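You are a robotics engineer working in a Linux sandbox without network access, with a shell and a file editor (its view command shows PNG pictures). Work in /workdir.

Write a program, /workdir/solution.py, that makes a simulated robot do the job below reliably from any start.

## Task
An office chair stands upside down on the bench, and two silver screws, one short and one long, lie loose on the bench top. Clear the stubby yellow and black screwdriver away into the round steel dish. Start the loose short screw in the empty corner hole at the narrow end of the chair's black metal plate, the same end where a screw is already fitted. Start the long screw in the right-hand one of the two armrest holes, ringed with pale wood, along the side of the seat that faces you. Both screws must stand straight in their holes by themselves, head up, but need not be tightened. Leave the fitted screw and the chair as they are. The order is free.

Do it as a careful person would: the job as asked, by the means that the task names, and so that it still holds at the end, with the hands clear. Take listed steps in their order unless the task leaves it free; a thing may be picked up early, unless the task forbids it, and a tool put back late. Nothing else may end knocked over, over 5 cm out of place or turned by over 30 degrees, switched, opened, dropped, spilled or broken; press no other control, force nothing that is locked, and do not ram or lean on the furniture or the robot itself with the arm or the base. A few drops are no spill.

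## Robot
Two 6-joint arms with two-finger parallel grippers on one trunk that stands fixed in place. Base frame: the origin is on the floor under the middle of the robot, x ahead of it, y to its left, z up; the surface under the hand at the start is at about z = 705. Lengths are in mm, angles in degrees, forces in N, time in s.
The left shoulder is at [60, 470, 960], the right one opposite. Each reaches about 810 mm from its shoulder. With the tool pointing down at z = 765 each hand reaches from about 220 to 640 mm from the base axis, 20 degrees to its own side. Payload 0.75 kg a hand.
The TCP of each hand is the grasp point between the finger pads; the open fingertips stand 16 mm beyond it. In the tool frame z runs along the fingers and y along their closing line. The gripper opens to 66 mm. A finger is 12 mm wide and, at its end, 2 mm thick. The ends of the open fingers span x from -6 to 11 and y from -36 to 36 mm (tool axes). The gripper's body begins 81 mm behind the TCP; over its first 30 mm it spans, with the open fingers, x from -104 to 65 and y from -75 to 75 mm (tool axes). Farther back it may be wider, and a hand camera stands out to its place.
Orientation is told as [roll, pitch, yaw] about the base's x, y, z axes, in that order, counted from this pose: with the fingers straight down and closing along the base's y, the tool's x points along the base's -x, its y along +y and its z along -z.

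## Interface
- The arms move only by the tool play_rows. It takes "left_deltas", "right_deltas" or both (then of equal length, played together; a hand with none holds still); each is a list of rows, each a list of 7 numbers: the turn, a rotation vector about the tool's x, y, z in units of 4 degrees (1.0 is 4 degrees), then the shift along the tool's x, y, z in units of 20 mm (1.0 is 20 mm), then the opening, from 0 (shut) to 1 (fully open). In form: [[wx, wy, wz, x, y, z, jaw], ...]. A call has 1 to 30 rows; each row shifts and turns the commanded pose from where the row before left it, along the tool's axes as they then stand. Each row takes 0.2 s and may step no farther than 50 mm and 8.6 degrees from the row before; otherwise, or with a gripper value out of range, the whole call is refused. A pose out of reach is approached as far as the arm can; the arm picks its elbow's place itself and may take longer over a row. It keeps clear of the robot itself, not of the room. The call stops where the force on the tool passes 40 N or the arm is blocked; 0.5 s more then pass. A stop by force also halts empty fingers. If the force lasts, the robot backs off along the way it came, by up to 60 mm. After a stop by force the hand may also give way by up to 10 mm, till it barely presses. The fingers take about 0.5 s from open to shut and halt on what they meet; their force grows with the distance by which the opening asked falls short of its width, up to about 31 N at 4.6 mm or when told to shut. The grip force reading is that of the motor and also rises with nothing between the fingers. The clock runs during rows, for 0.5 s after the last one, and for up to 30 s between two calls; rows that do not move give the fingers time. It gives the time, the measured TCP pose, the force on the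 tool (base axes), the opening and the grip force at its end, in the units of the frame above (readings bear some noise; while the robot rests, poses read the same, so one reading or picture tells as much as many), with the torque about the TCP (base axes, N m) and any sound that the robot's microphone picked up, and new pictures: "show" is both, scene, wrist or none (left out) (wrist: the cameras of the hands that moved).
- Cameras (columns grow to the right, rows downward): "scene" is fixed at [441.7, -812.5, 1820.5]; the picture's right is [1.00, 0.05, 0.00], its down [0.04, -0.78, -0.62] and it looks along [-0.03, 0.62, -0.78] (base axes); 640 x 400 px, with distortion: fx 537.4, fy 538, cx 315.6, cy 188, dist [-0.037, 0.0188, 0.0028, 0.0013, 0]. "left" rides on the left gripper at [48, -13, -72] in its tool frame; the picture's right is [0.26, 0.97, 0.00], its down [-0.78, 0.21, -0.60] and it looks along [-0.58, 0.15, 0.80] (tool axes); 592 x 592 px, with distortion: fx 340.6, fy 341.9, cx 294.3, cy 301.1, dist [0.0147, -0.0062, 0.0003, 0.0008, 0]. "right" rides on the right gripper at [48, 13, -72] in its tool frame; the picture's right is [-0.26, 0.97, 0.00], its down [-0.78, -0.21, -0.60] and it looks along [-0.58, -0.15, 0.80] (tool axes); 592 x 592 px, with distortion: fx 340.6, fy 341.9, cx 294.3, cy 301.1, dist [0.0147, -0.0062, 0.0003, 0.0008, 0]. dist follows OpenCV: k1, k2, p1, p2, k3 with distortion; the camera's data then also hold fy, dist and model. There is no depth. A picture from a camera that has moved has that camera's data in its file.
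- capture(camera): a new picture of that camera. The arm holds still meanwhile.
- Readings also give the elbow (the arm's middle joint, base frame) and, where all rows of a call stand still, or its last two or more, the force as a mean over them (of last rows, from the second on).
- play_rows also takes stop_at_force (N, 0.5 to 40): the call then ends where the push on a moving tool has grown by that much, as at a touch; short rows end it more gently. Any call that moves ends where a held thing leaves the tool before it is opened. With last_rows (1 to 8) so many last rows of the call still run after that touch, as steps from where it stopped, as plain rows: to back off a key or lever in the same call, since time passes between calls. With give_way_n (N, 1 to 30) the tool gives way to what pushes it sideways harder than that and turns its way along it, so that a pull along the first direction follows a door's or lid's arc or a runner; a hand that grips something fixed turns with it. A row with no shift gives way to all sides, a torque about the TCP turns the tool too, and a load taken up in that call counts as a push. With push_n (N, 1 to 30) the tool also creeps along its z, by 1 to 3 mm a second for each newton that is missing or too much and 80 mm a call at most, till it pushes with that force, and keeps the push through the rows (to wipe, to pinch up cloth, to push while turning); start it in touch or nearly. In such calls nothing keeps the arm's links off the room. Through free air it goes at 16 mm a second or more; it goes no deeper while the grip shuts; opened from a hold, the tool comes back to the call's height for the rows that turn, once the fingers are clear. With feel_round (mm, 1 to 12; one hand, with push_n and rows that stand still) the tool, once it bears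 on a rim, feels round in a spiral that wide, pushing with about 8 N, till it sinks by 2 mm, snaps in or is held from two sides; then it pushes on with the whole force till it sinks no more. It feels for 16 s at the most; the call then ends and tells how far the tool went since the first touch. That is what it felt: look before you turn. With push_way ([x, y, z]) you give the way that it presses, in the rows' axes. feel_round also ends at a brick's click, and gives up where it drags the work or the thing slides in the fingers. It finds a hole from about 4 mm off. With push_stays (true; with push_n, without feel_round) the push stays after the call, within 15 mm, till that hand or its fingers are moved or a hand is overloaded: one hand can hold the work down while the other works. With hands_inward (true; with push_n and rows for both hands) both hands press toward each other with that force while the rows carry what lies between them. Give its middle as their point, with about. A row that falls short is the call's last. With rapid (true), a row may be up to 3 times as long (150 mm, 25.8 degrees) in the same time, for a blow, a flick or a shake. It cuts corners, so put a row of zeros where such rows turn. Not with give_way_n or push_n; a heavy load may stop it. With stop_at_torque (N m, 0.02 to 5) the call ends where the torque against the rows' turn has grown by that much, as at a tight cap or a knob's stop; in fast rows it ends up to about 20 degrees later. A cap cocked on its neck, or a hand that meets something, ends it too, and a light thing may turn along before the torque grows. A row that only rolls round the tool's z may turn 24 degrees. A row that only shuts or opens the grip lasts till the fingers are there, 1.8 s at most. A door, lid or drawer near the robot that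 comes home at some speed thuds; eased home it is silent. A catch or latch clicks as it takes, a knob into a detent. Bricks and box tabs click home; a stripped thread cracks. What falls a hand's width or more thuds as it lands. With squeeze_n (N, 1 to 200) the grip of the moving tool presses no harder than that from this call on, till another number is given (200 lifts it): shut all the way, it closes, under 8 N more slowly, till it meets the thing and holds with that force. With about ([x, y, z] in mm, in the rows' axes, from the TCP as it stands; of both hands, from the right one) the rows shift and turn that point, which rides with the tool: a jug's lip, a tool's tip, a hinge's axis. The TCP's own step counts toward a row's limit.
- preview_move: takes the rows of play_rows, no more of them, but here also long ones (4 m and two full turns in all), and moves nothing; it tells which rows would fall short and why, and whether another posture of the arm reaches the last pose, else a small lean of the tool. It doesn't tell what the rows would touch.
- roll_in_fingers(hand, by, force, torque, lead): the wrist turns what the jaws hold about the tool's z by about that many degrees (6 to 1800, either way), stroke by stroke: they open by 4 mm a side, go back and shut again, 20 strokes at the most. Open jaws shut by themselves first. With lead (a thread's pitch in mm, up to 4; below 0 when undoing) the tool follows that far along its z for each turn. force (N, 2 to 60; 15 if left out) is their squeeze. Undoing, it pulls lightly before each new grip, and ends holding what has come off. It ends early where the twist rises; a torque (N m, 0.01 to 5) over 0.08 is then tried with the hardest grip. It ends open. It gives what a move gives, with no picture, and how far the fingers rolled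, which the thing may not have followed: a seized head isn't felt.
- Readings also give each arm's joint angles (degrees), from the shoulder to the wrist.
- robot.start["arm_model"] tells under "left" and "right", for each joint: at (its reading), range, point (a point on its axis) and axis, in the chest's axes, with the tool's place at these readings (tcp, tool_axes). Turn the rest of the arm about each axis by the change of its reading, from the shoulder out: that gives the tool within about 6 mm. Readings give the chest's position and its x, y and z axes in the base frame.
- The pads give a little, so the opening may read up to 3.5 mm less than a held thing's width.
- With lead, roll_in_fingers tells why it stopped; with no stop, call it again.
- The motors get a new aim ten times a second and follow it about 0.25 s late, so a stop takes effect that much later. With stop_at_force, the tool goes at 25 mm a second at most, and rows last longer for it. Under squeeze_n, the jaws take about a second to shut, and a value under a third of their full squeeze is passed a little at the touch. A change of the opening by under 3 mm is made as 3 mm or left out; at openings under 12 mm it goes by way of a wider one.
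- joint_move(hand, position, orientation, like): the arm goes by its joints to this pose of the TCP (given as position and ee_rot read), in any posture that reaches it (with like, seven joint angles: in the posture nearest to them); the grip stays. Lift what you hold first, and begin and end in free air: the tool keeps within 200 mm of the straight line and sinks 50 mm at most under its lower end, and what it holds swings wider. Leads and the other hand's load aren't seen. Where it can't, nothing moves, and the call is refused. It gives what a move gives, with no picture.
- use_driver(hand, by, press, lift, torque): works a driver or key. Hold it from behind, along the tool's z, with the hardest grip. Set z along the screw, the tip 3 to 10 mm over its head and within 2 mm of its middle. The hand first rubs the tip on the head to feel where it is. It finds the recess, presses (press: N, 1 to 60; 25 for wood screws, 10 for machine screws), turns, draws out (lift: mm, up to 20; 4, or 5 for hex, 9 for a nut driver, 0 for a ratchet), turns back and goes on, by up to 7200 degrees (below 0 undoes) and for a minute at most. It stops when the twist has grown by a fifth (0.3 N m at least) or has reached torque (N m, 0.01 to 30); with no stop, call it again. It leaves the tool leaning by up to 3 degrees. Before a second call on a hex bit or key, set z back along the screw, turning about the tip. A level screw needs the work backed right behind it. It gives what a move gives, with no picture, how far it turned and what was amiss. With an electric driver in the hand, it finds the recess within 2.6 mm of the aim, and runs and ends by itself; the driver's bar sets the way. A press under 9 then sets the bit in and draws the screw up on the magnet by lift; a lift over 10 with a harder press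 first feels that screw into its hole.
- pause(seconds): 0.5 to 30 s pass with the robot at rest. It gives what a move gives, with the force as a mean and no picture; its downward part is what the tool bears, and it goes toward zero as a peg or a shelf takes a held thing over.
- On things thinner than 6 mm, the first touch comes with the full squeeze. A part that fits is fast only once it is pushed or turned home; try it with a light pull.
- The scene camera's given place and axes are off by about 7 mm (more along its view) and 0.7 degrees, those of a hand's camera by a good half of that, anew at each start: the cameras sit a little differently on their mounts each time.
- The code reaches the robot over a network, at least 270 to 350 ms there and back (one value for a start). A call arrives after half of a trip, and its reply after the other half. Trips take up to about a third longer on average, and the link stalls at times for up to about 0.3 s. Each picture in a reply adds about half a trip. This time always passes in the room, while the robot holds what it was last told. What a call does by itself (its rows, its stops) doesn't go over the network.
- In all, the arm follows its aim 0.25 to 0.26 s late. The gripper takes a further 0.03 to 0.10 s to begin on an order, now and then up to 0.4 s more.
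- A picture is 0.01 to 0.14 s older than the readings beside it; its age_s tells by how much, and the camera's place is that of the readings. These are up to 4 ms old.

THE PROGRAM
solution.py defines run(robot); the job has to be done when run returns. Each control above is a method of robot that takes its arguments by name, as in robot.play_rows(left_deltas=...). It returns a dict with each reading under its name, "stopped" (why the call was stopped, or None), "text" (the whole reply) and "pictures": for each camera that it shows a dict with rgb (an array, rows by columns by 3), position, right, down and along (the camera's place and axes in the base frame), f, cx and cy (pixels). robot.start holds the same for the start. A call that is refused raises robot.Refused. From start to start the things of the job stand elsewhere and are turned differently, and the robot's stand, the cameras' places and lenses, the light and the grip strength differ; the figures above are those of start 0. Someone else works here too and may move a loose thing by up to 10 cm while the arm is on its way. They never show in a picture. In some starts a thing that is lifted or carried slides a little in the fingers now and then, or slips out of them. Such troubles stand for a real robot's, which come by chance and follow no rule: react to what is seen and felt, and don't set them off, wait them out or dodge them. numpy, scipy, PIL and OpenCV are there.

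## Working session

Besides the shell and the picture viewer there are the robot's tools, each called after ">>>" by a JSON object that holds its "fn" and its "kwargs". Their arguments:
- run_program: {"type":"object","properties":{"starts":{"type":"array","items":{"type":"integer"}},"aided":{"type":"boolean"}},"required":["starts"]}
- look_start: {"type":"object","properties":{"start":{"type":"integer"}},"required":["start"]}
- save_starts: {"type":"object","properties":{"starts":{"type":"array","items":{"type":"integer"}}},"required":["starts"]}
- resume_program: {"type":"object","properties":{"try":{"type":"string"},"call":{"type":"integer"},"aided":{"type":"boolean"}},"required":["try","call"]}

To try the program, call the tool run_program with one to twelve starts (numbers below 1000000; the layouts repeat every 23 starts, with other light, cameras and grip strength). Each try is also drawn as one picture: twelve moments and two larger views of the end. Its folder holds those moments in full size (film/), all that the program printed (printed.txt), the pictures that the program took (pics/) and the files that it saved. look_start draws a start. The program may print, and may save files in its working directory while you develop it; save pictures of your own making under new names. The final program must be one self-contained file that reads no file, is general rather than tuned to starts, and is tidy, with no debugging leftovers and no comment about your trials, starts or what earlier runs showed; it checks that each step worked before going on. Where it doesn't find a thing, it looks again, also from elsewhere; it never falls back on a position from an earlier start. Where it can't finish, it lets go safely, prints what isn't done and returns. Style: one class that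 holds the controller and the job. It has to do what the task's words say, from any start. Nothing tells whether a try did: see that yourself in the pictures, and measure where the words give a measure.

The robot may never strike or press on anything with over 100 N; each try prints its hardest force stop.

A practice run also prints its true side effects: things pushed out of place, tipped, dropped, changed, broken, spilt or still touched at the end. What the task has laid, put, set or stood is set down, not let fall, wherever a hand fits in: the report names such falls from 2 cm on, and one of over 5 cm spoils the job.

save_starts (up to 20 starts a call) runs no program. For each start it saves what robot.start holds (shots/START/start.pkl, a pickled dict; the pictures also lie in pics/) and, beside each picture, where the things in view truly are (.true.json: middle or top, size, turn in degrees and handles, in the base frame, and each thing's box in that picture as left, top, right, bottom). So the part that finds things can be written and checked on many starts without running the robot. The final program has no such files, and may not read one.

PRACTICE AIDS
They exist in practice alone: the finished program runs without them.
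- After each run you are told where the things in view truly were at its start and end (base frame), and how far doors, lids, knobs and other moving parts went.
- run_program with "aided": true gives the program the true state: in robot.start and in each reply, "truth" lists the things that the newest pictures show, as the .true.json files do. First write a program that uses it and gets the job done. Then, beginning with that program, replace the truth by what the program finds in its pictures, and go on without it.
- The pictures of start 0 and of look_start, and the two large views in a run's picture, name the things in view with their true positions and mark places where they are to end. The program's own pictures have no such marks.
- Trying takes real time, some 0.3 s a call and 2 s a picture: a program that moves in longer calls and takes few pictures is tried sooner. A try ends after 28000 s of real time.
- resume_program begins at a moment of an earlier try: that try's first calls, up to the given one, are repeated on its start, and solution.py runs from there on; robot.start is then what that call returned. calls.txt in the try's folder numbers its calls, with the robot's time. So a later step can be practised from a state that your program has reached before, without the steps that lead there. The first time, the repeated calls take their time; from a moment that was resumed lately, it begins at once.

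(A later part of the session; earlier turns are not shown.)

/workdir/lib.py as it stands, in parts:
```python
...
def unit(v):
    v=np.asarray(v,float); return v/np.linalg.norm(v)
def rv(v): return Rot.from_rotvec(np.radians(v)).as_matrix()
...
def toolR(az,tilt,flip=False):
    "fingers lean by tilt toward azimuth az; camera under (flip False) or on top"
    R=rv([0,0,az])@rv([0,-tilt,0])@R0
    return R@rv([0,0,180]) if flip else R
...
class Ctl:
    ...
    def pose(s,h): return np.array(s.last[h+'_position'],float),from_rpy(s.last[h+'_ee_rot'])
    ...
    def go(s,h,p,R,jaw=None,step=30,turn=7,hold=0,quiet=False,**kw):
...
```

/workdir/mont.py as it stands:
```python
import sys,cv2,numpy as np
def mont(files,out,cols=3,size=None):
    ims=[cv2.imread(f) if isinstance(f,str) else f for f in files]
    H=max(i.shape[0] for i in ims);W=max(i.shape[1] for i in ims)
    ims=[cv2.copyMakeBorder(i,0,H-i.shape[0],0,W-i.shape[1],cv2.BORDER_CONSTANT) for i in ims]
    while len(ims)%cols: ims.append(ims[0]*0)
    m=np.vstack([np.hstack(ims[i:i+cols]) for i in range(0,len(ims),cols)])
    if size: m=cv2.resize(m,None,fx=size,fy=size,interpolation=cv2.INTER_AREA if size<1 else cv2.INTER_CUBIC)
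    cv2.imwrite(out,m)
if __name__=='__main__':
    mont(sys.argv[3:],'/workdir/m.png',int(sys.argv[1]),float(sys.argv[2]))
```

>>> {"fn": "run_program", "kwargs": {"starts": [0]}}

```text
start 0: the program ran to its end; ended at 111 s after 91 calls; force stops 0; side effects: none; picture: runs/004_start0/film.png
truly, at the start (base frame, mm): stubby screwdriver middle [515.0, -56.0, 801.0], turned -17.0 degrees; screw dish middle [298.0, -227.0, 718.0], turned 56.0 degrees; short screw middle [364.0, 169.0, 710.0], turned 0.0 degrees; near left plate hole top [641.0, 80.0, 780.0], turned -102.0 degrees; long screw middle [335.0, 86.0, 710.0], turned -90.0 degrees; near right armrest hole top [510.0, -65.0, 780.0], turned -102.0 degrees; castor middle [399.0, -2.0, 1167.0], turned -102.0 degrees; castor socket middle [567.0, -296.0, 1135.0], turned to 0.0 degrees (shut 0.0, open 360.0); castor middle [645.0, 251.0, 1167.0], turned -102.0 degrees; gas lift middle [700.0, -27.0, 1061.0], slid to -0.0 (shut -100.0, open 0.0); five-star base middle [700.0, -27.0, 1120.0], turned to -0.0 degrees (shut 0.0, open 360.0); tension knob middle [700.0, -101.0, 852.0], turned to 360.0 degrees (shut 0.0, open 1440.0)
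truly, at the end (base frame, mm): stubby screwdriver middle [515.0, -56.0, 801.0], turned -17.0 degrees; screw dish middle [298.0, -227.0, 718.0], turned 56.0 degrees; short screw middle [364.0, 169.0, 710.0], turned 0.0 degrees; near left plate hole top [641.0, 80.0, 780.0], turned -102.0 degrees; long screw middle [335.0, 86.0, 710.0], turned -90.0 degrees; near right armrest hole top [510.0, -65.0, 780.0], turned -102.0 degrees; red screwdriver middle [694.0, 143.0, 800.0], turned 174.0 degrees; castor middle [399.0, -2.0, 1167.0], turned -102.0 degrees; tilt housing middle [700.0, -34.0, 840.0], turned to -0.0 degrees (shut 0.0, open 12.0); short screw middle [759.0, 80.0, 779.0], turned -82.0 degrees; tilt mechanism middle [700.0, -21.0, 803.0], turned -90.0 degrees; chair seat middle [718.0, -13.0, 745.0], turned -102.0 degrees; tension knob middle [700.0, -101.0, 852.0], turned to 360.0 degrees (shut 0.0, open 1440.0); height lever middle [797.0, -2.0, 845.0], turned to -0.0 degrees (shut 0.0, open 12.0); gas lift middle [700.0, -27.0, 1061.0], slid to -0.0 (shut -100.0, open 0.0); castor socket middle [567.0, -296.0, 1135.0], turned to 0.0 degrees (shut 0.0, open 360.0)
truly, parts that move: castor socket turns from 0 (shut) to 360 (open) degrees: 0 at the start, 0 to 0 on the way, 0 at the end; gas lift slides from -100 (shut) to 0 (open) mm: -0 at the start, -0 to -0 on the way, -0 at the end; five-star base turns from 0 (shut) to 360 (open) degrees: -0 at the start, -0 to -0 on the way, -0 at the end; tension knob turns from 0 (shut) to 1440 (open) degrees: 360 at the start, 360 to 360 on the way, 360 at the end; tilt housing turns from 0 (shut) to 12 (open) degrees: -0 at the start, -0 to -0 on the way, -0 at the end; height lever turns from 0 (shut) to 12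 (open) degrees: -0 at the start, -0 to -0 on the way, -0 at the end
0.3   0.11  0.09] tau [ 0.58  0.26 -1.94  0.01 -0.82 -0.04] dp [-0.8  0.1 -8.4] ikdiff 0.06
j5 +2.0 80.9 e [ 0.06  0.88 -0.2  -0.26 -0.08  0.83] tau [-0.    1.09 -0.45 -0.07 -0.52 -0.06] dp [-0.4 -0.1 -7.7] ikdiff 0.31
j6 +0.5 81.9 e [ 0.06  0.86 -0.18 -0.28 -0.09  0.35] tau [-0.12  1.19 -0.58 -0.06 -0.65 -0.04] dp [-0.5 -0.1 -7.7] ikdiff 0.32
j6 +0.5 83.0 e [ 0.06  0.88 -0.2   0.12  0.11 -0.06] tau [ 0.14  1.25  0.04 -0.16 -0.3  -0.16] dp [-1.1 -0.2 -8.2] ikdiff 0.21
j6 +0.5 84.0 e [ 0.06  0.88 -0.2  -0.02  0.11  0.11] tau [-0.91  0.22 -1.54  0.02 -0.64  0.11] dp [-1.  -0.1 -8.1] ikdiff 0.19
j6 +0.5 85.1 e [ 0.05  0.86 -0.14 -0.23 -0.06  0.5 ] tau [-0.58 -0.51 -3.45  0.   -1.54  0.05] dp [-0.7  0.1 -8. ] ikdiff 0.08
j6 +1.0 86.2 e [ 0.08  0.84 -0.18 -0.18  0.38 -0.04] tau [ 0.48  2.17  3.37 -0.1   1.33 -0.14] dp [-1.7  0.3 -8.5] ikdiff 0.23
j6 -0.5 87.2 e [ 0.09  0.81 -0.14 -0.2   0.28  0.48] tau [ 0.46  2.16  2.92 -0.1   1.1  -0.13] dp [-1.6  0.2 -8.2] ikdiff 0.26
j6 -0.5 88.3 e [ 0.11  0.79 -0.13 -0.29  0.19  0.84] tau [-0.56 -0.07 -1.14  0.12 -0.39  0.16] dp [-1.5  0.  -7.9] ikdiff 0.41
j6 -0.5 89.3 e [ 0.1   0.79 -0.14 -0.1   0.12  0.84] tau [-0.14 -0.08 -1.28  0.07 -0.47  0.07] dp [-1.3 -0.2 -7.6] ikdiff 0.21
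j6 -0.5 90.6 e [ 0.1   0.79 -0.12 -0.78  0.03  1.14] tau [ 0.08  0.87 -0.84 -0.04 -0.61 -0.04] dp [-0.8  0.3 -7.5] ikdiff 0.19
j6 -0.5 91.7 e [ 0.07  0.78 -0.17  0.52  0.18 -0.09] tau [ 0.11  1.43  2.14 -0.08  0.78 -0.07] dp [-1.5 -0.5 -7.5] ikdiff 0.06
j6 -0.5 92.8 e [ 0.1   0.81 -0.22  0.47 -0.1  -0.14] tau [-0.18  0.9   0.26  0.03 -0.1   0.05] dp [-0.9 -1.3 -6.9] ikdiff 0.09
j6 -1.0 93.9 e [ 0.07  0.74 -0.08  0.54  0.15  0.15] tau [ 0.07  0.49 -1.06  0.05 -0.54  0.04] dp [-1.8 -0.4 -7.5] ikdiff 0.19
j6 -1.0 95.0 e [ 0.07  0.74 -0.15  0.37  0.5   0.38] tau [-0.09  1.12  1.69  0.04  0.74  0.05] dp [-2.2  0.1 -7.9] ikdiff 0.25
j6 +2.0 96.1 e [ 0.1   0.72 -0.11 -0.29  0.18  0.51] tau [-0.33  0.4   0.7   0.04  0.25  0.07] dp [-1.4  0.1 -7.3] ikdiff 0.15
pause 99.9 e [ 0.11  0.74 -0.25 -0.31  0.31  0.53] tau [-0.17  1.18  0.89  0.07  0.27  0.08] dp [-1.1 -0.2 -6.8] ikdiff 0.11
pause 103.7 e [ 0.11  0.71 -0.21 -0.32  0.2   0.54] tau [-0.81  0.31 -0.24 -0.02 -0.15  0.05] dp [-1.  -0.3 -6.5] ikdiff 0.07
pause 107.5 e [ 0.08  0.69 -0.22 -0.06  0.23  0.2 ] tau [-0.19  0.48 -0.03 -0.01 -0.06  0.01] dp [-1.  -0.3 -6.3] ikdiff 0.33
pause 111.3 e [ 0.13  0.72 -0.3  -0.48  0.28  0.64] tau [-0.37  0.66  0.15 -0.01 -0.01  0.03] dp [-0.8 -0.5 -6.2] ikdiff 0.14
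```

```bash
cd /workdir; head -48 runs/004_start0/printed.txt | cut -c1-150
```

```text
a 1.9 e [ 0.15 -0.73 -0.37 -0.02  0.53 -0.05] tau [ 0.26 -1.87 -1.87  0.22 -0.25  0.05] dp [ 0.  -1.4  6.8] ikdiff 0.13
b 4.0 e [ 0.15 -0.81  0.83  0.16  0.18  0.35] tau [-0.16  0.83  4.45 -0.13  2.91 -0.03] dp [-4.5  1.1  2.2] ikdiff 0.06
c 5.8 e [ 0.23 -0.77  0.51  0.17  0.87  0.25] tau [-0.03 -0.11  3.68 -0.    2.13  0.  ] dp [-4.6 -0.1  2.8] ikdiff 0.11
[33.77716717 34.66733253  0.         87.55208266  0.44321591 17.83012874 -0.62907964]
j0 +0.5 6.8 e [-0.25 -0.5   0.28  0.87  0.52 -0.56] tau [-0.26 -0.28  2.96 -0.15  1.8  -0.1 ] dp [-0.8  2.5  2.2] ikdiff 0.21
j0 +0.5 7.9 e [-0.01 -0.41  0.18 -0.81  0.34  1.06] tau [ 0.11 -0.76  2.22  0.09  1.47  0.06] dp [-0.4  1.5  2.4] ikdiff 0.14
j0 +0.5 8.9 e [-0.12 -0.44  0.2  -0.48  0.04  0.75] tau [-0.55 -1.25  0.73  0.03  0.76  0.08] dp [0.6 1.7 3.2] ikdiff 0.08
j0 +0.5 10.0 e [-0.14 -0.36  0.1  -0.19  0.25  0.61] tau [-0.28 -0.97  0.93 -0.1   0.77 -0.06] dp [0.5 1.7 2.5] ikdiff 0.28
j0 +1.0 11.0 e [-0.12 -0.38  0.13 -0.69  0.05  1.02] tau [-0.28 -1.87 -0.85  0.09 -0.02  0.11] dp [1.  1.7 3. ] ikdiff 0.19
j0 -0.5 12.1 e [ 0.18 -0.4   0.19  0.57  0.01 -0.63] tau [ 1.2  -2.02 -0.82  0.04  0.   -0.08] dp [-1.8 -1.8  2.9] ikdiff 0.26
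j0 -0.5 13.2 e [ 0.26 -0.36  0.16 -0.11  0.4   0.38] tau [ 0.37 -0.92  1.38 -0.02  1.01 -0.04] dp [-2.6 -1.4  1.8] ikdiff 0.35
j0 -0.5 14.2 e [ 0.06 -0.32  0.13  1.16  0.1  -1.06] tau [ 0.57 -0.99  0.41 -0.04  0.54 -0.08] dp [-1.5 -1.3  2.3] ikdiff 0.11
j0 -0.5 15.3 e [ 0.21 -0.33  0.12  0.52  0.11 -0.56] tau [ 0.37  0.19  2.65 -0.05  1.2  -0.07] dp [-1.9 -2.   2.4] ikdiff 0.21
j0 -0.5 16.5 e [ 0.17 -0.35  0.19  0.1   0.06  0.34] tau [-0.06 -1.39 -0.41  0.06  0.07  0.05] dp [-1.6 -1.3  2.3] ikdiff 0.14
j0 -0.5 17.6 e [ 0.15 -0.3   0.09  0.85  0.12 -1.  ] tau [ 0.82 -0.34  1.67 -0.03  0.98 -0.09] dp [-1.6 -1.9  2.3] ikdiff 0.11
j0 -1.0 18.7 e [ 0.06 -0.29  0.09  0.98  0.31 -0.58] tau [ 0.88 -0.22  2.25  0.12  1.17  0.04] dp [-1.6 -1.   1.8] ikdiff 0.14
j0 -1.0 19.8 e [ 0.22 -0.25  0.    0.94  0.35 -0.65] tau [ 0.44 -1.28  1.58 -0.06  1.21 -0.1 ] dp [-2.2 -2.5  1.8] ikdiff 0.28
j0 +2.0 20.8 e [-0.21 -0.22 -0.03  0.15  0.35  0.16] tau [-0.37 -0.53  2.75  0.05  1.44  0.08] dp [0.8 1.9 1.7] ikdiff 0.05
j1 +0.5 22.0 e [-0.04  0.3  -0.07 -0.2   0.47  0.62] tau [-0.2  -0.6  -0.52 -0.02  0.   -0.  ] dp [-0.8  1.3 -3.8] ikdiff 0.19
j1 +0.5 23.1 e [-0.05  0.81 -0.08  0.78  0.47 -0.32] tau [ 0.5   1.51  0.93 -0.04  0.28 -0.07] dp [-2.   0.9 -9. ] ikdiff 0.08
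j1 +0.5 24.1 e [-0.06  1.25 -0.    0.46  0.05 -0.25] tau [-0.59  0.85 -2.74  0.05 -1.37  0.1 ] dp [ -1.7   1.2 -13.3] ikdiff 0.11
j1 +0.5 25.2 e [-0.01  1.67  0.03  0.17  0.09  0.14] tau [ 0.2   1.94 -3.26 -0.05 -1.78 -0.06] dp [ -2.5   1.6 -18.1] ikdiff 0.31
j1 +1.0 26.2 e [-0.03  1.76  0.04  0.41  0.09  0.05] tau [ 0.38  2.73 -1.39 -0.08 -1.   -0.1 ] dp [ -2.5   1.5 -19.1] ikdiff 0.22
j1 -0.5 27.3 e [-0.04  1.21  0.06  0.67 -0.07 -0.29] tau [ 0.5   2.07 -0.6  -0.07 -0.75 -0.11] dp [ -1.7   0.8 -13. ] ikdiff 0.12
j1 -0.5 28.3 e [-0.03  0.66  0.17  0.53 -0.14 -0.22] tau [-0.09  0.73 -0.67  0.08 -0.62  0.07] dp [-1.4  0.6 -7.9] ikdiff 0.11
j1 -0.5 29.4 e [-0.02  0.16  0.11  0.52  0.03  0.02] tau [ 0.76  1.09  2.42 -0.04  0.99 -0.1 ] dp [-0.9  0.2 -2.5] ikdiff 0.19
j1 -0.5 30.5 e [ 0.   -0.32  0.05 -0.2   0.07  0.72] tau [-1.05 -2.03 -0.39 -0.03  0.25  0.07] dp [0.1 0.1 2.9] ikdiff 0.19
j1 -0.5 31.5 e [ 0.   -0.6   0.07  1.21 -0.06 -1.  ] tau [ 0.1  -2.63 -1.67 -0.07 -0.34 -0.08] dp [-0.1 -1.5  6. ] ikdiff 0.15
j1 -0.5 32.6 e [-0.01 -0.58  0.18  1.37 -0.2  -1.09] tau [ 0.98 -2.12 -0.49  0.03 -0.1  -0.06] dp [-0.3 -1.4  5.3] ikdiff 0.17
j1 -1.0 33.7 e [-0.01 -0.45  0.11  0.43 -0.06 -0.57] tau [-0.17 -0.42  2.56  0.03  1.28  0.04] dp [ 0.1 -0.5  4.1] ikdiff 0.13
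j1 -1.0 34.7 e [-0.04 -0.35  0.05  0.43  0.1  -0.21] tau [ 0.26 -0.25  2.95 -0.01  1.44 -0.04] dp [ 0.1 -0.1  3.1] ikdiff 0.06
j1 +2.0 35.8 e [-0.02  1.73  0.12  0.74 -0.05 -0.49] tau [ 0.28  3.95  1.41 -0.08  0.24 -0.1 ] dp [ -3.5   1.7 -18.8] ikdiff 0.12
j3 +0.5 36.9 e [ 0.01  1.73  0.24  0.76  0.34 -0.4 ] tau [ 0.02  4.87  3.22 -0.07  0.92 -0.06] dp [ -5.1   2.2 -20.4] ikdiff 0.2
j3 +0.5 37.9 e [-0.03  1.68  0.16  0.8   0.46 -0.7 ] tau [-0.03  4.67  3.59  0.03  1.13  0.03] dp [ -4.6   2.4 -19.8] ikdiff 0.06
j3 +0.5 39.0 e [-0.02  1.67  0.38  1.35  0.36 -1.07] tau [ 0.75  4.82  3.41 -0.02  1.43 -0.07] dp [ -5.6   2.3 -21. ] ikdiff 0.05
j3 +0.5 40.0 e [ 0.01  1.67  0.08  0.51  0.54 -0.32] tau [-0.52  4.31  3.18  0.01  1.05  0.07] dp [ -4.3   2.  -19.6] ikdiff 0.25
j3 +1.0 41.1 e [-0.01  1.66  0.43  0.66  0.41 -0.64] tau [-0.75  4.07  2.81  0.02  1.07  0.09] dp [ -5.3   2.8 -21.7] ikdiff 0.06
j3 -0.5 42.2 e [-0.    1.59 -0.14  0.35 -0.15 -0.33] tau [-0.46  2.47 -1.66 -0.03 -1.25  0.01] dp [ -1.3   0.5 -15.8] ikdiff 0.24
j3 -0.5 43.3 e [ 0.03  1.56 -0.37  1.15  0.11 -0.92] tau [ 0.46  1.59 -3.04 -0.   -1.92 -0.05] dp [ -1.6  -0.8 -14.4] ikdiff 0.35
j3 -0.5 44.4 e [-0.03  1.53 -0.46  0.42  0.22  0.04] tau [-0.25  1.19 -3.24  0.05 -2.07  0.06] dp [ -0.7   0.3 -13.7] ikdiff 0.19
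j3 -0.5 45.4 e [-0.02  1.46 -0.19  0.22 -0.18  0.31] tau [-0.86  1.09 -3.2  -0.05 -1.62  0.03] dp [ -0.9   0.6 -13.8] ikdiff 0.12
j3 -0.5 46.5 e [ 0.01  1.44 -0.51  0.75 -0.03 -0.64] tau [ 0.67  0.89 -3.08  0.01 -1.82 -0.05] dp [ -0.3  -0.9 -11.7] ikdiff 0.13
j3 -0.5 47.5 e [ 0.    1.41 -0.25  0.64 -0.06 -0.61] tau [-0.44  0.55 -3.54  0.08 -1.75  0.1 ] dp [ -1.3   0.  -13. ] ikdiff 0.17
j3 -1.0 48.6 e [-0.02  1.37 -0.49  1.46 -0.07 -1.34] tau [ 0.15  0.6  -3.52 -0.   -2.03 -0.03] dp [ -0.5  -1.3 -10.9] ikdiff 0.09
j3 -1.0 49.6 e [-0.05  1.3  -0.58  0.06  0.18  0.29] tau [-1.48  0.95 -3.02 -0.06 -1.86  0.09] dp [  0.4   0.3 -10.1] ikdiff 0.14
j3 +2.0 50.7 e [-0.03  1.34  0.36  0.62  0.1  -0.46] tau [ 0.16  3.65  3.5  -0.05  1.51 -0.06] dp [ -4.2   2.4 -16.6] ikdiff 0.19
j4 +0.5 51.8 e [-0.03  1.29  0.25  0.4   0.16 -0.33] tau [ 0.29  4.09  3.99 -0.07  1.45 -0.08] dp [ -3.6   2.2 -15.5] ikdiff 0.16
j4 +0.5 52.8 e [-0.03  1.29  0.15 -0.08  0.15  0.27] tau [-0.02  2.12  1.33  0.04  0.54  0.03] dp [ -2.8   2.4 -14.8] ikdiff 0.16
```

```bash
cd /workdir; cat > solution.py <<'E'
import sys,os
sys.path.insert(0,'/workdir')
from lib import *
np.set_printoptions(suppress=True,linewidth=200)
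def run(robot):
    c=Ctl(robot); log=[]
    def shot(h,p,az,tilt,roll=0):
        c.go(h,p,toolR(az,tilt)@rv([0,0,roll]),quiet=True,hold=2)
        r=robot.capture(camera=h); L=c.last
        log.append(dict(h=h,pic=r['pictures'][h],q=np.array(L[h+'_joint angles']),pose=c.pose(h),cmd=c.cmd[h],truth=r.get('truth')))
    h='left'
    P=[((300,220,980),0,0),((330,170,900),0,0),((330,170,900),-25,0),((330,170,900),-50,0),((330,170,900),-50,20),((350,150,830),-50,20),((350,150,830),-25,20),((350,150,830),0,15),
       ((350,150,830),0,0),((350,150,780),0,0),((350,150,780),-25,0),((350,150,780),-45,0),((350,150,780),-45,20),((350,150,780),-45,35),((350,150,830),-45,35,30),((350,150,830),-45,35,60),((350,150,830),-45,35,90),
       ((350,150,830),-45,35,120),((350,150,830),-45,35,150),((350,150,830),-45,35,175),((400,150,860),-45,35,175),((460,150,870),-35,35,175),((520,140,870),-35,35,175),((580,120,860),-35,35,175),((620,100,850),-35,35,175),
       ((580,120,860),-35,35,140),((560,130,870),-35,25,100),((560,130,870),-35,25,60),((560,130,870),-35,25,30),((560,130,870),-35,25,0),((560,130,860),-35,40,0),((600,110,850),-35,45,0),((600,110,850),-20,45,0),((600,110,850),-50,45,0),((560,130,860),-35,40,0),
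       ((520,160,880),-35,15,0),((470,170,890),-35,0,0),((400,170,900),-15,0,0),((330,170,900),0,0),((300,220,980),0,0)]
    for a in P: shot(h,*a)
    h='right'
    P=[((300,-200,980),0,0),((330,-130,900),0,0),((330,-130,900),25,0),((330,-130,900),50,0),((330,-60,860),50,15),((330,0,830),50,20),((330,0,830),25,20),((330,-50,830),0,0),((330,-50,830),-25,0),((400,-100,900),0,0),((450,-100,900),20,0),((480,-90,880),40,10),((480,-90,880),40,30),((480,-90,880),40,45),((480,-90,880),20,45),((480,-90,880),60,45),((480,-90,880),40,30),((450,-100,900),20,0),((330,-130,900),0,0),((300,-200,980),0,0)]
    for a in P: shot(h,*a)
    pickle.dump((log,{k:v for k,v in robot.start.items() if k!='pictures'}),open('log.pkl','wb'))
E
```

```text
(no output)
```

>>> {"fn": "run_program", "kwargs": {"starts": [0,23,46], "aided": true}}

```text
start 0: the program ran to its end; ended at 151 s after 120 calls; force stops 0; side effects: none; picture: runs/005_start0/film.png
truly, at the start (base frame, mm): stubby screwdriver middle [515.0, -56.0, 801.0], turned -17.0 degrees; screw dish middle [298.0, -227.0, 718.0], turned 56.0 degrees; short screw middle [364.0, 169.0, 710.0], turned 0.0 degrees; near left plate hole top [641.0, 80.0, 780.0], turned -102.0 degrees; long screw middle [335.0, 86.0, 710.0], turned -90.0 degrees; near right armrest hole top [510.0, -65.0, 780.0], turned -102.0 degrees; castor middle [399.0, -2.0, 1167.0], turned -102.0 degrees; castor socket middle [567.0, -296.0, 1135.0], turned to 0.0 degrees (shut 0.0, open 360.0); castor middle [645.0, 251.0, 1167.0], turned -102.0 degrees; gas lift middle [700.0, -27.0, 1061.0], slid to -0.0 (shut -100.0, open 0.0); five-star base middle [700.0, -27.0, 1120.0], turned to -0.0 degrees (shut 0.0, open 360.0);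 tension knob middle [700.0, -101.0, 852.0], turned to 360.0 degrees (shut 0.0, open 1440.0)
truly, at the end (base frame, mm): stubby screwdriver middle [515.0, -56.0, 801.0], turned -17.0 degrees; screw dish middle [298.0, -227.0, 718.0], turned 56.0 degrees; short screw middle [364.0, 169.0, 710.0], turned 0.0 degrees; near left plate hole top [641.0, 80.0, 780.0], turned -102.0 degrees; long screw middle [335.0, 86.0, 710.0], turned -90.0 degrees; near right armrest hole top [510.0, -65.0, 780.0], turned -102.0 degrees; castor middle [399.0, -2.0, 1167.0], turned -102.0 degrees; castor socket middle [567.0, -296.0, 1135.0], turned to 0.0 degrees (shut 0.0, open 360.0); castor middle [645.0, 251.0, 1167.0], turned -102.0 degrees; tension knob middle [700.0, -101.0, 852.0], turned to 360.0 degrees (shut 0.0, open 1440.0); gas lift middle [700.0, -27.0, 1061.0], slid to -0.0 (shut -100.0, open 0.0)
truly, parts that move: castor socket turns from 0 (shut) to 360 (open) degrees: 0 at the start, 0 to 0 on the way, 0 at the end; gas lift slides from -100 (shut) to 0 (open) mm: -0 at the start, -0 to -0 on the way, -0 at the end; five-star base turns from 0 (shut) to 360 (open) degrees: -0 at the start, -0 to -0 on the way, -0 at the end; tension knob turns from 0 (shut) to 1440 (open) degrees: 360 at the start, 360 to 360 on the way, 360 at the end; tilt housing turns from 0 (shut) to 12 (open) degrees: -0 at the start, -0 to -0 on the way, -0 at the end; height lever turns from 0 (shut) to 12 (open) degrees: -0 at the start, -0 to -0 on the way, -0 at the end

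start 23: the program ran to its end; ended at 143 s after 120 calls; force stops 0; side effects: none; picture: runs/005_start23/film.png
truly, at the start (base frame, mm): stubby screwdriver middle [515.0, -56.0, 801.0], turned -17.0 degrees; screw dish middle [298.0, -227.0, 718.0], turned 56.0 degrees; short screw middle [364.0, 169.0, 710.0], turned 0.0 degrees; near left plate hole top [641.0, 80.0, 780.0], turned -102.0 degrees; long screw middle [335.0, 86.0, 710.0], turned -90.0 degrees; near right armrest hole top [510.0, -65.0, 780.0], turned -102.0 degrees; castor middle [399.0, -2.0, 1167.0], turned -102.0 degrees; castor socket middle [567.0, -296.0, 1135.0], turned to 0.0 degrees (shut 0.0, open 360.0); gas lift middle [700.0, -27.0, 1061.0], slid to -0.0 (shut -100.0, open 0.0); five-star base middle [700.0, -27.0, 1120.0], turned to -0.0 degrees (shut 0.0, open 360.0); tilt housing middle [700.0, -34.0, 840.0], turned to -0.0 degrees (shut 0.0, open 12.0); red screwdriver middle [694.0, 143.0, 800.0], turned 174.0 degrees; tilt mechanism middle [700.0, -21.0, 803.0], turned -90.0 degrees; tension knob middle [700.0, -101.0, 852.0], turned to 360.0 degrees (shut 0.0, open 1440.0)
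truly, at the end (base frame, mm): stubby screwdriver middle [515.0, -56.0, 801.0], turned -17.0 degrees; screw dish middle [298.0, -227.0, 718.0], turned 56.0 degrees; short screw middle [364.0, 169.0, 710.0], turned 0.0 degrees; near left plate hole top [641.0, 80.0, 780.0], turned -102.0 degrees; long screw middle [335.0, 86.0, 710.0], turned -90.0 degrees; near right armrest hole top [510.0, -65.0, 780.0], turned -102.0 degrees; castor middle [399.0, -2.0, 1167.0], turned -102.0 degrees; castor socket middle [567.0, -296.0, 1135.0], turned to 0.0 degrees (shut 0.0, open 360.0); tension knob middle [700.0, -101.0, 852.0], turned to 360.0 degrees (shut 0.0, open 1440.0); gas lift middle [700.0, -27.0, 1061.0], slid to -0.0 (shut -100.0, open 0.0)
truly, parts that move: castor socket turns from 0 (shut) to 360 (open) degrees: 0 at the start, 0 to 0 on the way, 0 at the end; gas lift slides from -100 (shut) to 0 (open) mm: -0 at the start, -0 to -0 on the way, -0 at the end; five-star base turns from 0 (shut) to 360 (open) degrees: -0 at the start, -0 to -0 on the way, -0 at the end; tilt housing turns from 0 (shut) to 12 (open) degrees: -0 at the start, -0 to -0 on the way, -0 at the end; tension knob turns from 0 (shut) to 1440 (open) degrees: 360 at the start, 360 to 360 on the way, 360 at the end; height lever turns from 0 (shut) to 12 (open) degrees: -0 at the start, -0 to -0 on the way, -0 at the end

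start 46: the program ran to its end; ended at 155 s after 120 calls; force stops 0; side effects: none; picture: runs/005_start46/film.png
truly, at the start (base frame, mm): stubby screwdriver middle [515.0, -56.0, 801.0], turned -17.0 degrees; screw dish middle [298.0, -227.0, 718.0], turned 56.0 degrees; short screw middle [364.0, 169.0, 710.0], turned 0.0 degrees; near left plate hole top [641.0, 80.0, 780.0], turned -102.0 degrees; long screw middle [335.0, 86.0, 710.0], turned -90.0 degrees; near right armrest hole top [510.0, -65.0, 780.0], turned -102.0 degrees; castor middle [399.0, -2.0, 1167.0], turned -102.0 degrees; castor middle [645.0, 251.0, 1167.0], turned -102.0 degrees; castor socket middle [568.0, -296.0, 1135.0], turned to 0.0 degrees (shut 0.0, open 360.0); gas lift middle [700.0, -27.0, 1061.0], slid to -0.0 (shut -100.0, open 0.0); five-star base middle [700.0, -27.0, 1120.0], turned to -0.0 degrees (shut 0.0, open 360.0); red screwdriver middle [694.0, 143.0, 800.0], turned 174.0 degrees; tilt housing middle [700.0, -34.0, 840.0], turned to -0.0 degrees (shut 0.0, open 12.0); tilt mechanism middle [700.0, -21.0, 803.0], turned -90.0 degrees
truly, at the end (base frame, mm): stubby screwdriver middle [515.0, -56.0, 801.0], turned -17.0 degrees; screw dish middle [298.0, -227.0, 718.0], turned 56.0 degrees; short screw middle [364.0, 169.0, 710.0], turned 0.0 degrees; near left plate hole top [641.0, 80.0, 780.0], turned -102.0 degrees; long screw middle [335.0, 86.0, 710.0], turned -90.0 degrees; near right armrest hole top [510.0, -65.0, 780.0], turned -102.0 degrees; castor middle [399.0, -2.0, 1167.0], turned -102.0 degrees; castor socket middle [568.0, -296.0, 1135.0], turned to 0.0 degrees (shut 0.0, open 360.0); castor middle [645.0, 251.0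, 1167.0], turned -102.0 degrees; tension knob middle [700.0, -101.0, 852.0], turned to 360.0 degrees (shut 0.0, open 1440.0); gas lift middle [700.0, -27.0, 1061.0], slid to -0.0 (shut -100.0, open 0.0)
truly, parts that move: castor socket turns from 0 (shut) to 360 (open) degrees: 0 at the start, 0 to 0 on the way, 0 at the end; gas lift slides from -100 (shut) to 0 (open) mm: -0 at the start, -0 to -0 on the way, -0 at the end; five-star base turns from 0 (shut) to 360 (open) degrees: -0 at the start, -0 to -0 on the way, -0 at the end; tilt housing turns from 0 (shut) to 12 (open) degrees: -0 at the start, -0 to -0 on the way, -0 at the end; tension knob turns from 0 (shut) to 1440 (open) degrees: 360 at the start, 360 to 360 on the way, 360 at the end; height lever turns from 0 (shut) to 12 (open) degrees: -0 at the start, -0 to -0 on the way, -0 at the end
```

```bash
cd /workdir; python3 -c "
from mont import *
import pickle
log,st=pickle.load(open('runs/005_start23/log.pkl','rb'))
ims=[]
for i in [1,4,7,9,13,16,19,21,23,24,26,31,36,44,49,51,53,55]:
    im=log[i]['pic']['rgb'][...,::-1].copy(); cv2.putText(im,str(i),(10,40),0,1.3,(0,255,255),2); ims.append(im)
mont(ims,'m.png',6,0.55)"
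```

```text
(no output)
```

View /workdir/m.png

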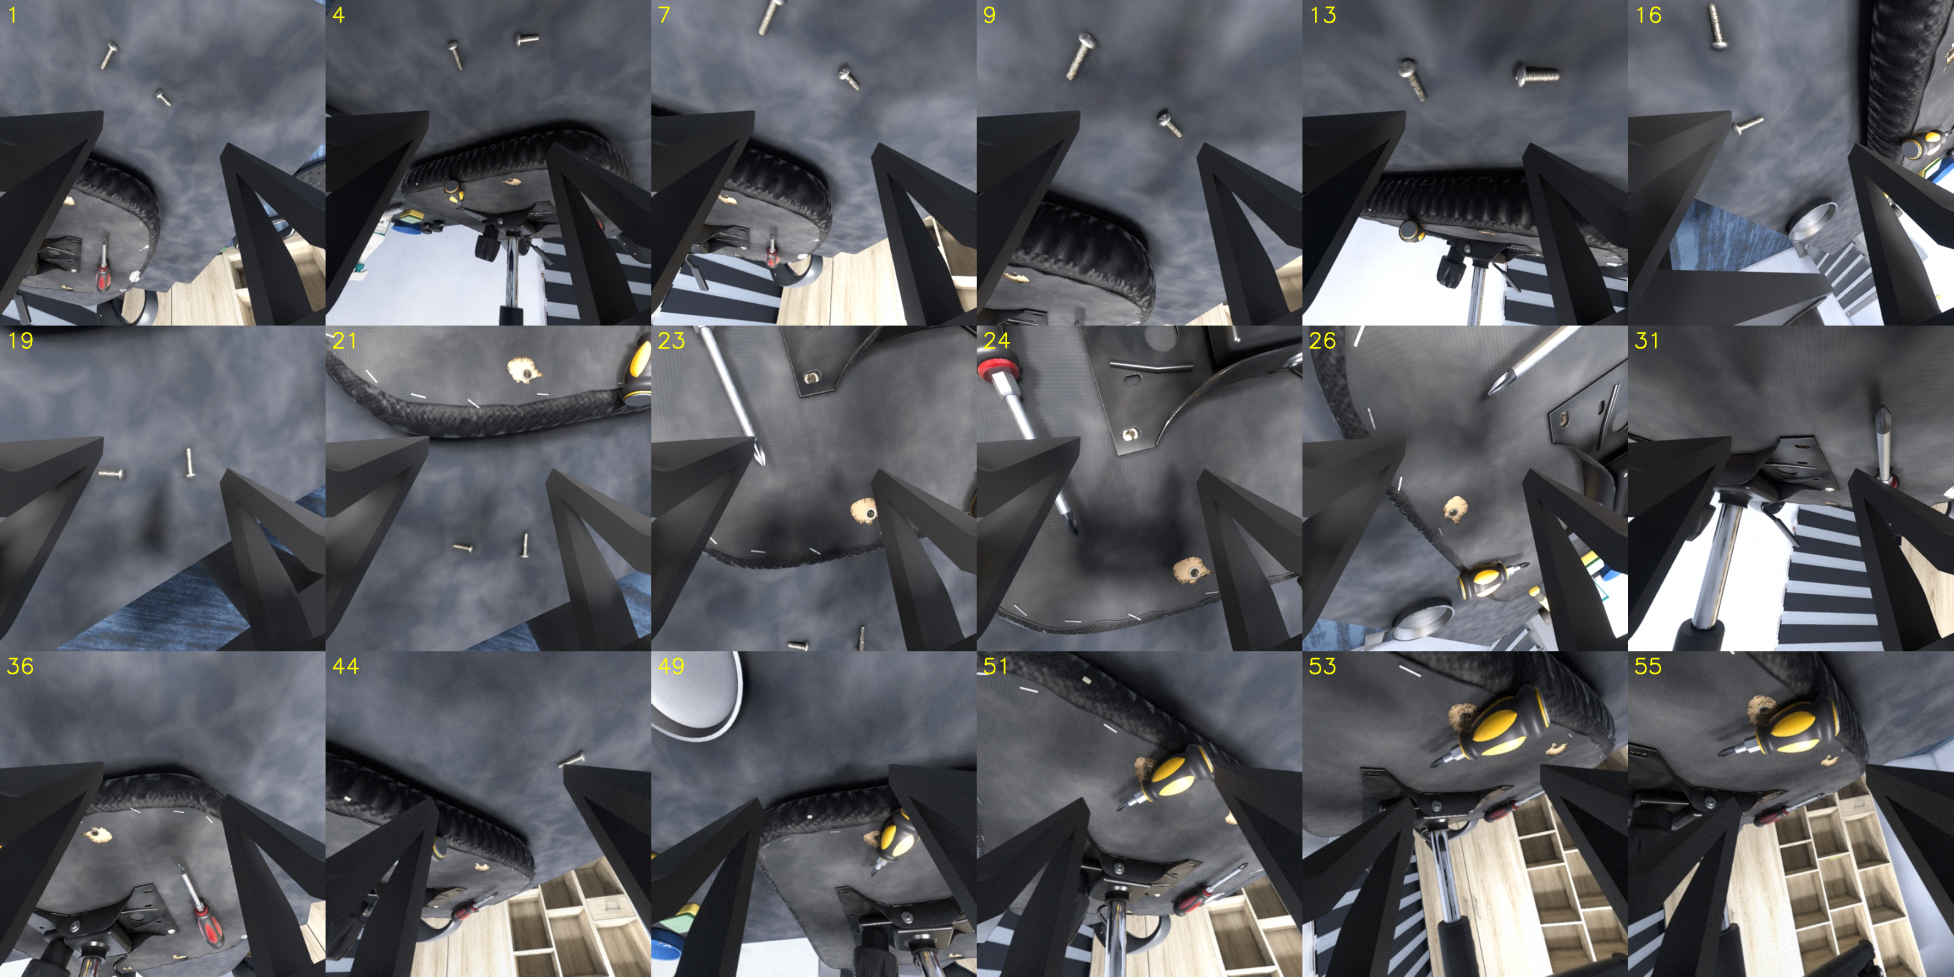

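```bash
cd /workdir; cat > dev/sfm1.py <<'E'
import sys,pickle,cv2,numpy as np
sys.path.insert(0,'/workdir')
from lib import *
def K_of(p): return np.array([[p['f'],0,p['cx']],[0,p['fy'],p['cy']],[0,0,1.]])
def fmask(h):
    m=np.full((592,592),255,np.uint8)
    a=np.array([[0,160],[200,165],[200,250],[0,592]]); b=np.array([[385,270],[415,225],[592,330],[592,592],[440,592]])
    for P in (a,b):
        if h=='right': P=np.c_[591-P[:,0],P[:,1]]
        cv2.fillPoly(m,[P.astype(np.int32)],0)
    return m
sift=cv2.SIFT_create(1500,contrastThreshold=0.015)
def feats(pic,h):
    g=cv2.cvtColor(pic['rgb'],cv2.COLOR_RGB2GRAY); g=cv2.GaussianBlur(g,(0,0),0.8)
    g=cv2.createCLAHE(3,(4,4)).apply(g)
    k,d=sift.detectAndCompute(g,fmask(h))
    uv=np.array([x.pt for x in k],float)
    xy=cv2.undistortPoints(uv[:,None],K_of(pic),np.array(pic['dist']))[:,0]
    d=np.sqrt(d/d.sum(1,keepdims=True)).astype(np.float32)
    return xy,d
def camR(p):
    M=np.c_[p['right'],p['down'],p['along']]; u,_,v=np.linalg.svd(M); return u@v
def match(a,b):
    S=a@b.T; j=S.argmax(1); i=np.arange(len(a)); best=S[i,j]; mut=S.argmax(0)[j]==i
    S[i,j]=-1; sec=S.max(1)
    ok=mut&(np.sqrt(np.maximum(2-2*best,0))<0.8*np.sqrt(np.maximum(2-2*sec,0)))
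    return i[ok],j[ok]
if __name__=='__main__':
    V=[]
    for s in (0,23,46):
        log,st=pickle.load(open(f'runs/005_start{s}/log.pkl','rb'))
        for i,l in enumerate(log):
            xy,d=feats(l['pic'],l['h']); V.append(dict(s=s,i=i,h=l['h'],xy=xy,d=d,R=camR(l['pic']),c=np.array(l['pic']['position']),q=l['q'],pose=l['pose']))
    print(np.mean([len(v['xy']) for v in V]))
    M=[]
    for a in range(len(V)):
        for b in range(a):
            A,B=V[a],V[b]
            if A['R'][:,2]@B['R'][:,2]<0.6 or np.linalg.norm(A['c']-B['c'])>260: continue
            i,j=match(A['d'],B['d'])
            if len(i)<12: continue
            E,m=cv2.findEssentialMat(A['xy'][i],B['xy'][j],np.eye(3),cv2.RANSAC,0.999,1.2/340)
            if m is None or m.sum()<12: continue
            m=m[:,0]>0; M.append((a,b,i[m],j[m]))
    print(len(M),sum(len(m[2]) for m in M))
    pickle.dump((V,M),open('dev/sfm1.pkl','wb'))
E
time python3 dev/sfm1.py
cat > dev/sfm2.py <<'E'
import sys,pickle,numpy as np,scipy.sparse as sp
sys.path.insert(0,'/workdir')
from lib import *
from scipy.sparse.csgraph import connected_components
np.set_printoptions(suppress=True,linewidth=200,precision=2)
V,M=pickle.load(open('dev/sfm1.pkl','rb'))
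off=np.cumsum([0]+[len(v['xy']) for v in V]); N=off[-1]
I=np.concatenate([off[a]+i for a,b,i,j in M]);J=np.concatenate([off[b]+j for a,b,i,j in M])
n,lab=connected_components(sp.coo_matrix((np.ones(len(I)),(I,J)),shape=(N,N)),directed=False)
cam=np.repeat(np.arange(len(V)),np.diff(off)); XY=np.vstack([v['xy'] for v in V]); D=np.vstack([v['d'] for v in V])
cnt=np.bincount(lab); keep=cnt[lab]>=4
ci=cam[keep]; xy=XY[keep]; D=D[keep]; _,pi=np.unique(lab[keep],return_inverse=True)
Rs=np.array([v['R'] for v in V]); Cs=np.array([v['c'] for v in V]); R_0=Rs.copy(); C_0=Cs.copy()
def tri():
    d=np.einsum('nij,nj->ni',Rs[ci],np.c_[xy,np.ones(len(xy))]); d/=np.linalg.norm(d,axis=1)[:,None]
    P=np.eye(3)-d[:,:,None]*d[:,None]; NP=pi.max()+1
    A=np.zeros((NP,3,3));b=np.zeros((NP,3)); np.add.at(A,pi,P); np.add.at(b,pi,np.einsum('nij,nj->ni',P,Cs[ci]))
    ev=np.linalg.eigvalsh(A); return np.linalg.solve(A+1e-9*np.eye(3),b[...,None])[...,0],ev[:,0]/np.maximum(ev[:,2],1e-9)
def filt(ok):
    global ci,xy,pi,X,D
    ok=ok&(np.bincount(pi[ok],minlength=pi.max()+1)[pi]>=3)
    ci,xy,D=ci[ok],xy[ok],D[ok]; u,pi=np.unique(pi[ok],return_inverse=True); X=X[u]
X,cond=tri()
def res():
    Y=np.einsum('nji,nj->ni',Rs[ci],X[pi]-Cs[ci]); return Y,(Y[:,:2]/Y[:,2:]-xy)*340
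Y,r=res(); filt((cond[pi]>0.003)&(Y[:,2]>30)&(np.linalg.norm(r,axis=1)<50))
print(len(X),len(ci))
def skew(v):
    S=np.zeros((len(v),3,3)); S[:,0,1]=-v[:,2];S[:,0,2]=v[:,1];S[:,1,0]=v[:,2];S[:,1,2]=-v[:,0];S[:,2,0]=-v[:,1];S[:,2,1]=v[:,0]; return S
for it,sc in enumerate([20,10,10,5,5,3,3,2,2,1,1,1,1,1,1,1,1,1,1,1]):
    Y,r=res(); e=np.linalg.norm(r,axis=1); w=1/(1+(e/sc)**2)*(Y[:,2]>20)
    Jy=np.zeros((len(Y),2,3)); Jy[:,0,0]=Jy[:,1,1]=1/Y[:,2]; Jy[:,:,2]=-Y[:,:2]/Y[:,2:]**2; Jy*=340
    Jx=Jy@Rs[ci].transpose(0,2,1); Jc=np.concatenate([-Jx,Jx@skew(X[pi]-Cs[ci])],2)
    sw=np.sqrt(w)[:,None,None]; Jx=Jx*sw;Jc=Jc*sw; rr=(r*sw[:,0]).ravel(); n=len(ci)
    A=sp.bsr_matrix((Jc,ci,np.arange(n+1)),shape=(2*n,6*len(V))).tocsr(); B=sp.bsr_matrix((Jx,pi,np.arange(n+1)),shape=(2*n,3*len(X))).tocsr()
    H=np.zeros((len(X),3,3)); np.add.at(H,pi,Jx.transpose(0,2,1)@Jx); H+=1e-4*np.eye(3)
    Hi=sp.bsr_matrix((np.linalg.inv(H),np.arange(len(X)),np.arange(len(X)+1))).tocsr()
    W=A.T@B; pw=np.tile([1/15**2]*3+[1/0.08**2]*3,len(V))
    pr=np.c_[Cs-C_0,Rot.from_matrix(Rs@R_0.transpose(0,2,1)).as_rotvec()].ravel()
    S=(A.T@A-W@Hi@W.T).toarray()+np.diag(pw); g=A.T@rr-W@(Hi@(B.T@rr))+pw*pr
    dc=-np.linalg.solve(S,g); dx=-(Hi@(B.T@rr+W.T@dc)); dc=dc.reshape(-1,6)
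    Cs+=dc[:,:3]; Rs=Rot.from_rotvec(dc[:,3:]).as_matrix()@Rs; X+=dx.reshape(-1,3)
    if it in(8,14): Y,r=res(); filt((np.linalg.norm(r,axis=1)<(5 if it==8 else 2.5))&(Y[:,2]>20))
print(np.median(e),len(X),len(ci))
pickle.dump(dict(Rs=Rs,Cs=Cs,X=X,ci=ci,pi=pi,xy=xy,D=D),open('dev/sfm2.pkl','wb'))
nc=np.bincount(ci,minlength=len(V)); print(nc.reshape(3,-1))
for nm,z in (('bench',705),('seat',785),('floor',0)):
    s=(np.abs(X[:,2]-z)<(35 if z else 120))&(np.bincount(pi)>=5); P=X[s]; w=np.ones(len(P))
    for k in range(40):
        A=np.c_[P[:,:2]-[450,50],np.ones(len(P))]; c=np.linalg.lstsq(A*w[:,None],P[:,2]*w,rcond=None)[0]; e=A@c-P[:,2]; w=1/np.sqrt(1+(e/max(1 if z else 10,20*0.8**k))**2)
    print(nm,len(P),np.degrees(c[:2]),c[2],np.median(np.abs(e)))
E
time python3 dev/sfm2.py
```

```text
1129.9388888888889
3460 235507
3781 38889
0.45251025216300633 3622 32172
[[210 384 361 330 305 295 249 281 321 219 218 246 191 165 219 220 181 126  66  70 112 181  86  41  17  53  66  78 110 104  84  73  43  70  98 182 274 303 364 149 163 276 290 231 179 125 135 103 105
  219 246 223 268 214 156 148 290 246 260 166]
 [196 332 365 314 273 275 263 269 302 216 229 241 203 172 199 206 183 150  74  70 169 174  94  40  18  58  57  78  89 123  96  74  51  78 110 181 288 300 308 175 115 239 244 196 146  96 100  81  73
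  212 194 212 234 197 127 140 256 196 229 117]
 [187 301 304 294 256 214 209 229 254 190 196 227 173 157 138 171 152 127  48  45 195 121  65  32  20  38  64  67  93 106  91  72  45  72  86 160 235 255 283 175 182 299 308 250 194 135 154 111 106
  260 255 229 276 239 141 180 291 264 301 165]]
bench 657 [-0.69  0.7 ] 703.0924084744341 1.699804293643183
seat 1852 [0.77 0.34] 780.3190569802633 3.0454009461868736
floor 3 [ 10.27 -19.32] -36.31757268528642 2.4158453015843406e-13
real	9m25.754s
user	15m59.305s
sys	0m2.762s

real	0m4.062s
user	0m3.871s
sys	0m0.298s
```

```bash
cd /workdir; cat > dev/sfm3.py <<'E'
import sys,pickle,numpy as np,cv2
sys.path.insert(0,'/workdir')
from lib import *
from mont import mont
np.set_printoptions(suppress=True,linewidth=200,precision=2)
m=pickle.load(open('dev/sfm2.pkl','rb')); X=m['X']; n=np.bincount(m['pi'])
im=np.full((700,1500,3),255,np.uint8)
for p in X[n>=8]:
    if 650<p[2]<830:
        cv2.circle(im,(int(p[0]-150),int(350-p[1])),1,(0,0,255) if p[2]>750 else (255,0,0),-1)
        cv2.circle(im,(int(p[0]-150+780),int(350-2*(p[2]-660))),1,(0,0,0),-1)
        cv2.circle(im,(int(p[1]+1100),int(700-2*(p[2]-660))),1,(0,0,0),-1)
cv2.imwrite('m.png',im)
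E
python3 dev/sfm3.py
```

```text
(no output)
```

View /workdir/m.png

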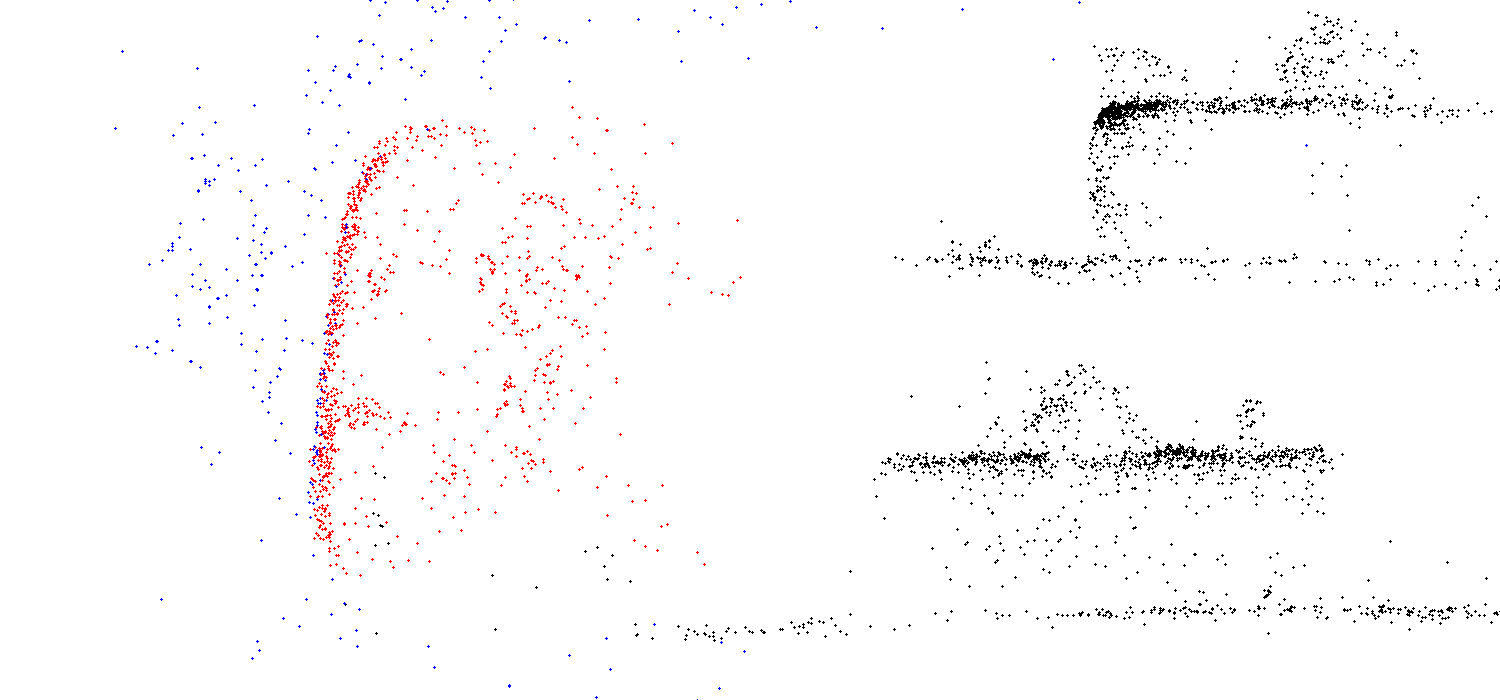

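```bash
cd /workdir; cat > dev/sfm4.py <<'E'
import sys,pickle,numpy as np,cv2
sys.path.insert(0,'/workdir');sys.path.insert(0,'/workdir/dev')
from lib import *
from sfm1 import K_of,fmask
from mont import mont
np.set_printoptions(suppress=True,linewidth=200,precision=2)
m=pickle.load(open('dev/sfm2.pkl','rb')); X=m['X']; n=np.bincount(m['pi']); Rs,Cs=m['Rs'],m['Cs']
def plane(P):
    w=np.ones(len(P))
    for k in range(40):
        A=np.c_[P[:,:2]-[450,50],np.ones(len(P))]; c=np.linalg.lstsq(A*w[:,None],P[:,2]*w,rcond=None)[0]; e=A@c-P[:,2]; w=1/np.sqrt(1+(e/max(.7,10*0.8**k))**2)
    return c
cb=plane(X[(abs(X[:,2]-703)<15)&(n>=8)&(X[:,0]<700)]); cs=plane(X[(abs(X[:,2]-783)<8)&(n>=8)&(X[:,0]>530)&(X[:,0]<800)])
print(np.degrees(cb[:2]),cb[2],np.degrees(cs[:2]),cs[2])
nn=unit([-cb[0],-cb[1],1]); G=Rot.from_rotvec(np.cross(nn,[0,0,1])).as_matrix(); o=np.array([450,50,cb[2]])
X=(X-o)@G.T+[450,50,705]; Cs=(Cs-o)@G.T+[450,50,705]; Rs=G@Rs
cs=plane(X[(abs(X[:,2]-785)<8)&(n>=8)&(X[:,0]>530)&(X[:,0]<800)]); print(np.degrees(cs[:2]),cs[2])
m.update(X=X,Cs=Cs,Rs=Rs); pickle.dump(m,open('dev/sfm4.pkl','wb'))
L=sum([pickle.load(open(f'runs/005_start{s}/log.pkl','rb'))[0] for s in(0,23,46)],[])
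def ortho(k,c,half,res):
    g=np.arange(-half,half,res); P=np.stack(np.broadcast_arrays(c[0]+g[None,:],c[1]-g[:,None],c[2]),-1).reshape(-1,3)
    Y=(P-Cs[k])@Rs[k]; p=L[k]['pic']; uv=cv2.projectPoints(Y,np.zeros(3),np.zeros(3),K_of(p),np.array(p['dist']))[0].reshape(len(g),len(g),2).astype(np.float32)
    im=cv2.remap(p['rgb'][...,::-1],uv[...,0],uv[...,1],cv2.INTER_CUBIC); h=len(g)//2
    cv2.drawMarker(im,(h,h),(0,0,255),0,14,1); return im
ims=[ortho(k,(641,80,787),25,.2) for k in(23,24,83,84,143,144)]+[ortho(k,(510,-65,785),25,.2) for k in(50,51,110,111,170,171)]+[ortho(k,(335,86,710),25,.2) for k in(9,69,129)]+[ortho(k,(364,169,710),25,.2) for k in(9,69,129)]
mont(ims,'m.png',6)
E
python3 dev/sfm4.py
```

```text
[-0.8   0.75] 702.9112375780145 [0.38 0.61] 781.7181671806466
[ 1.04 -0.11] 784.1190931890858
```

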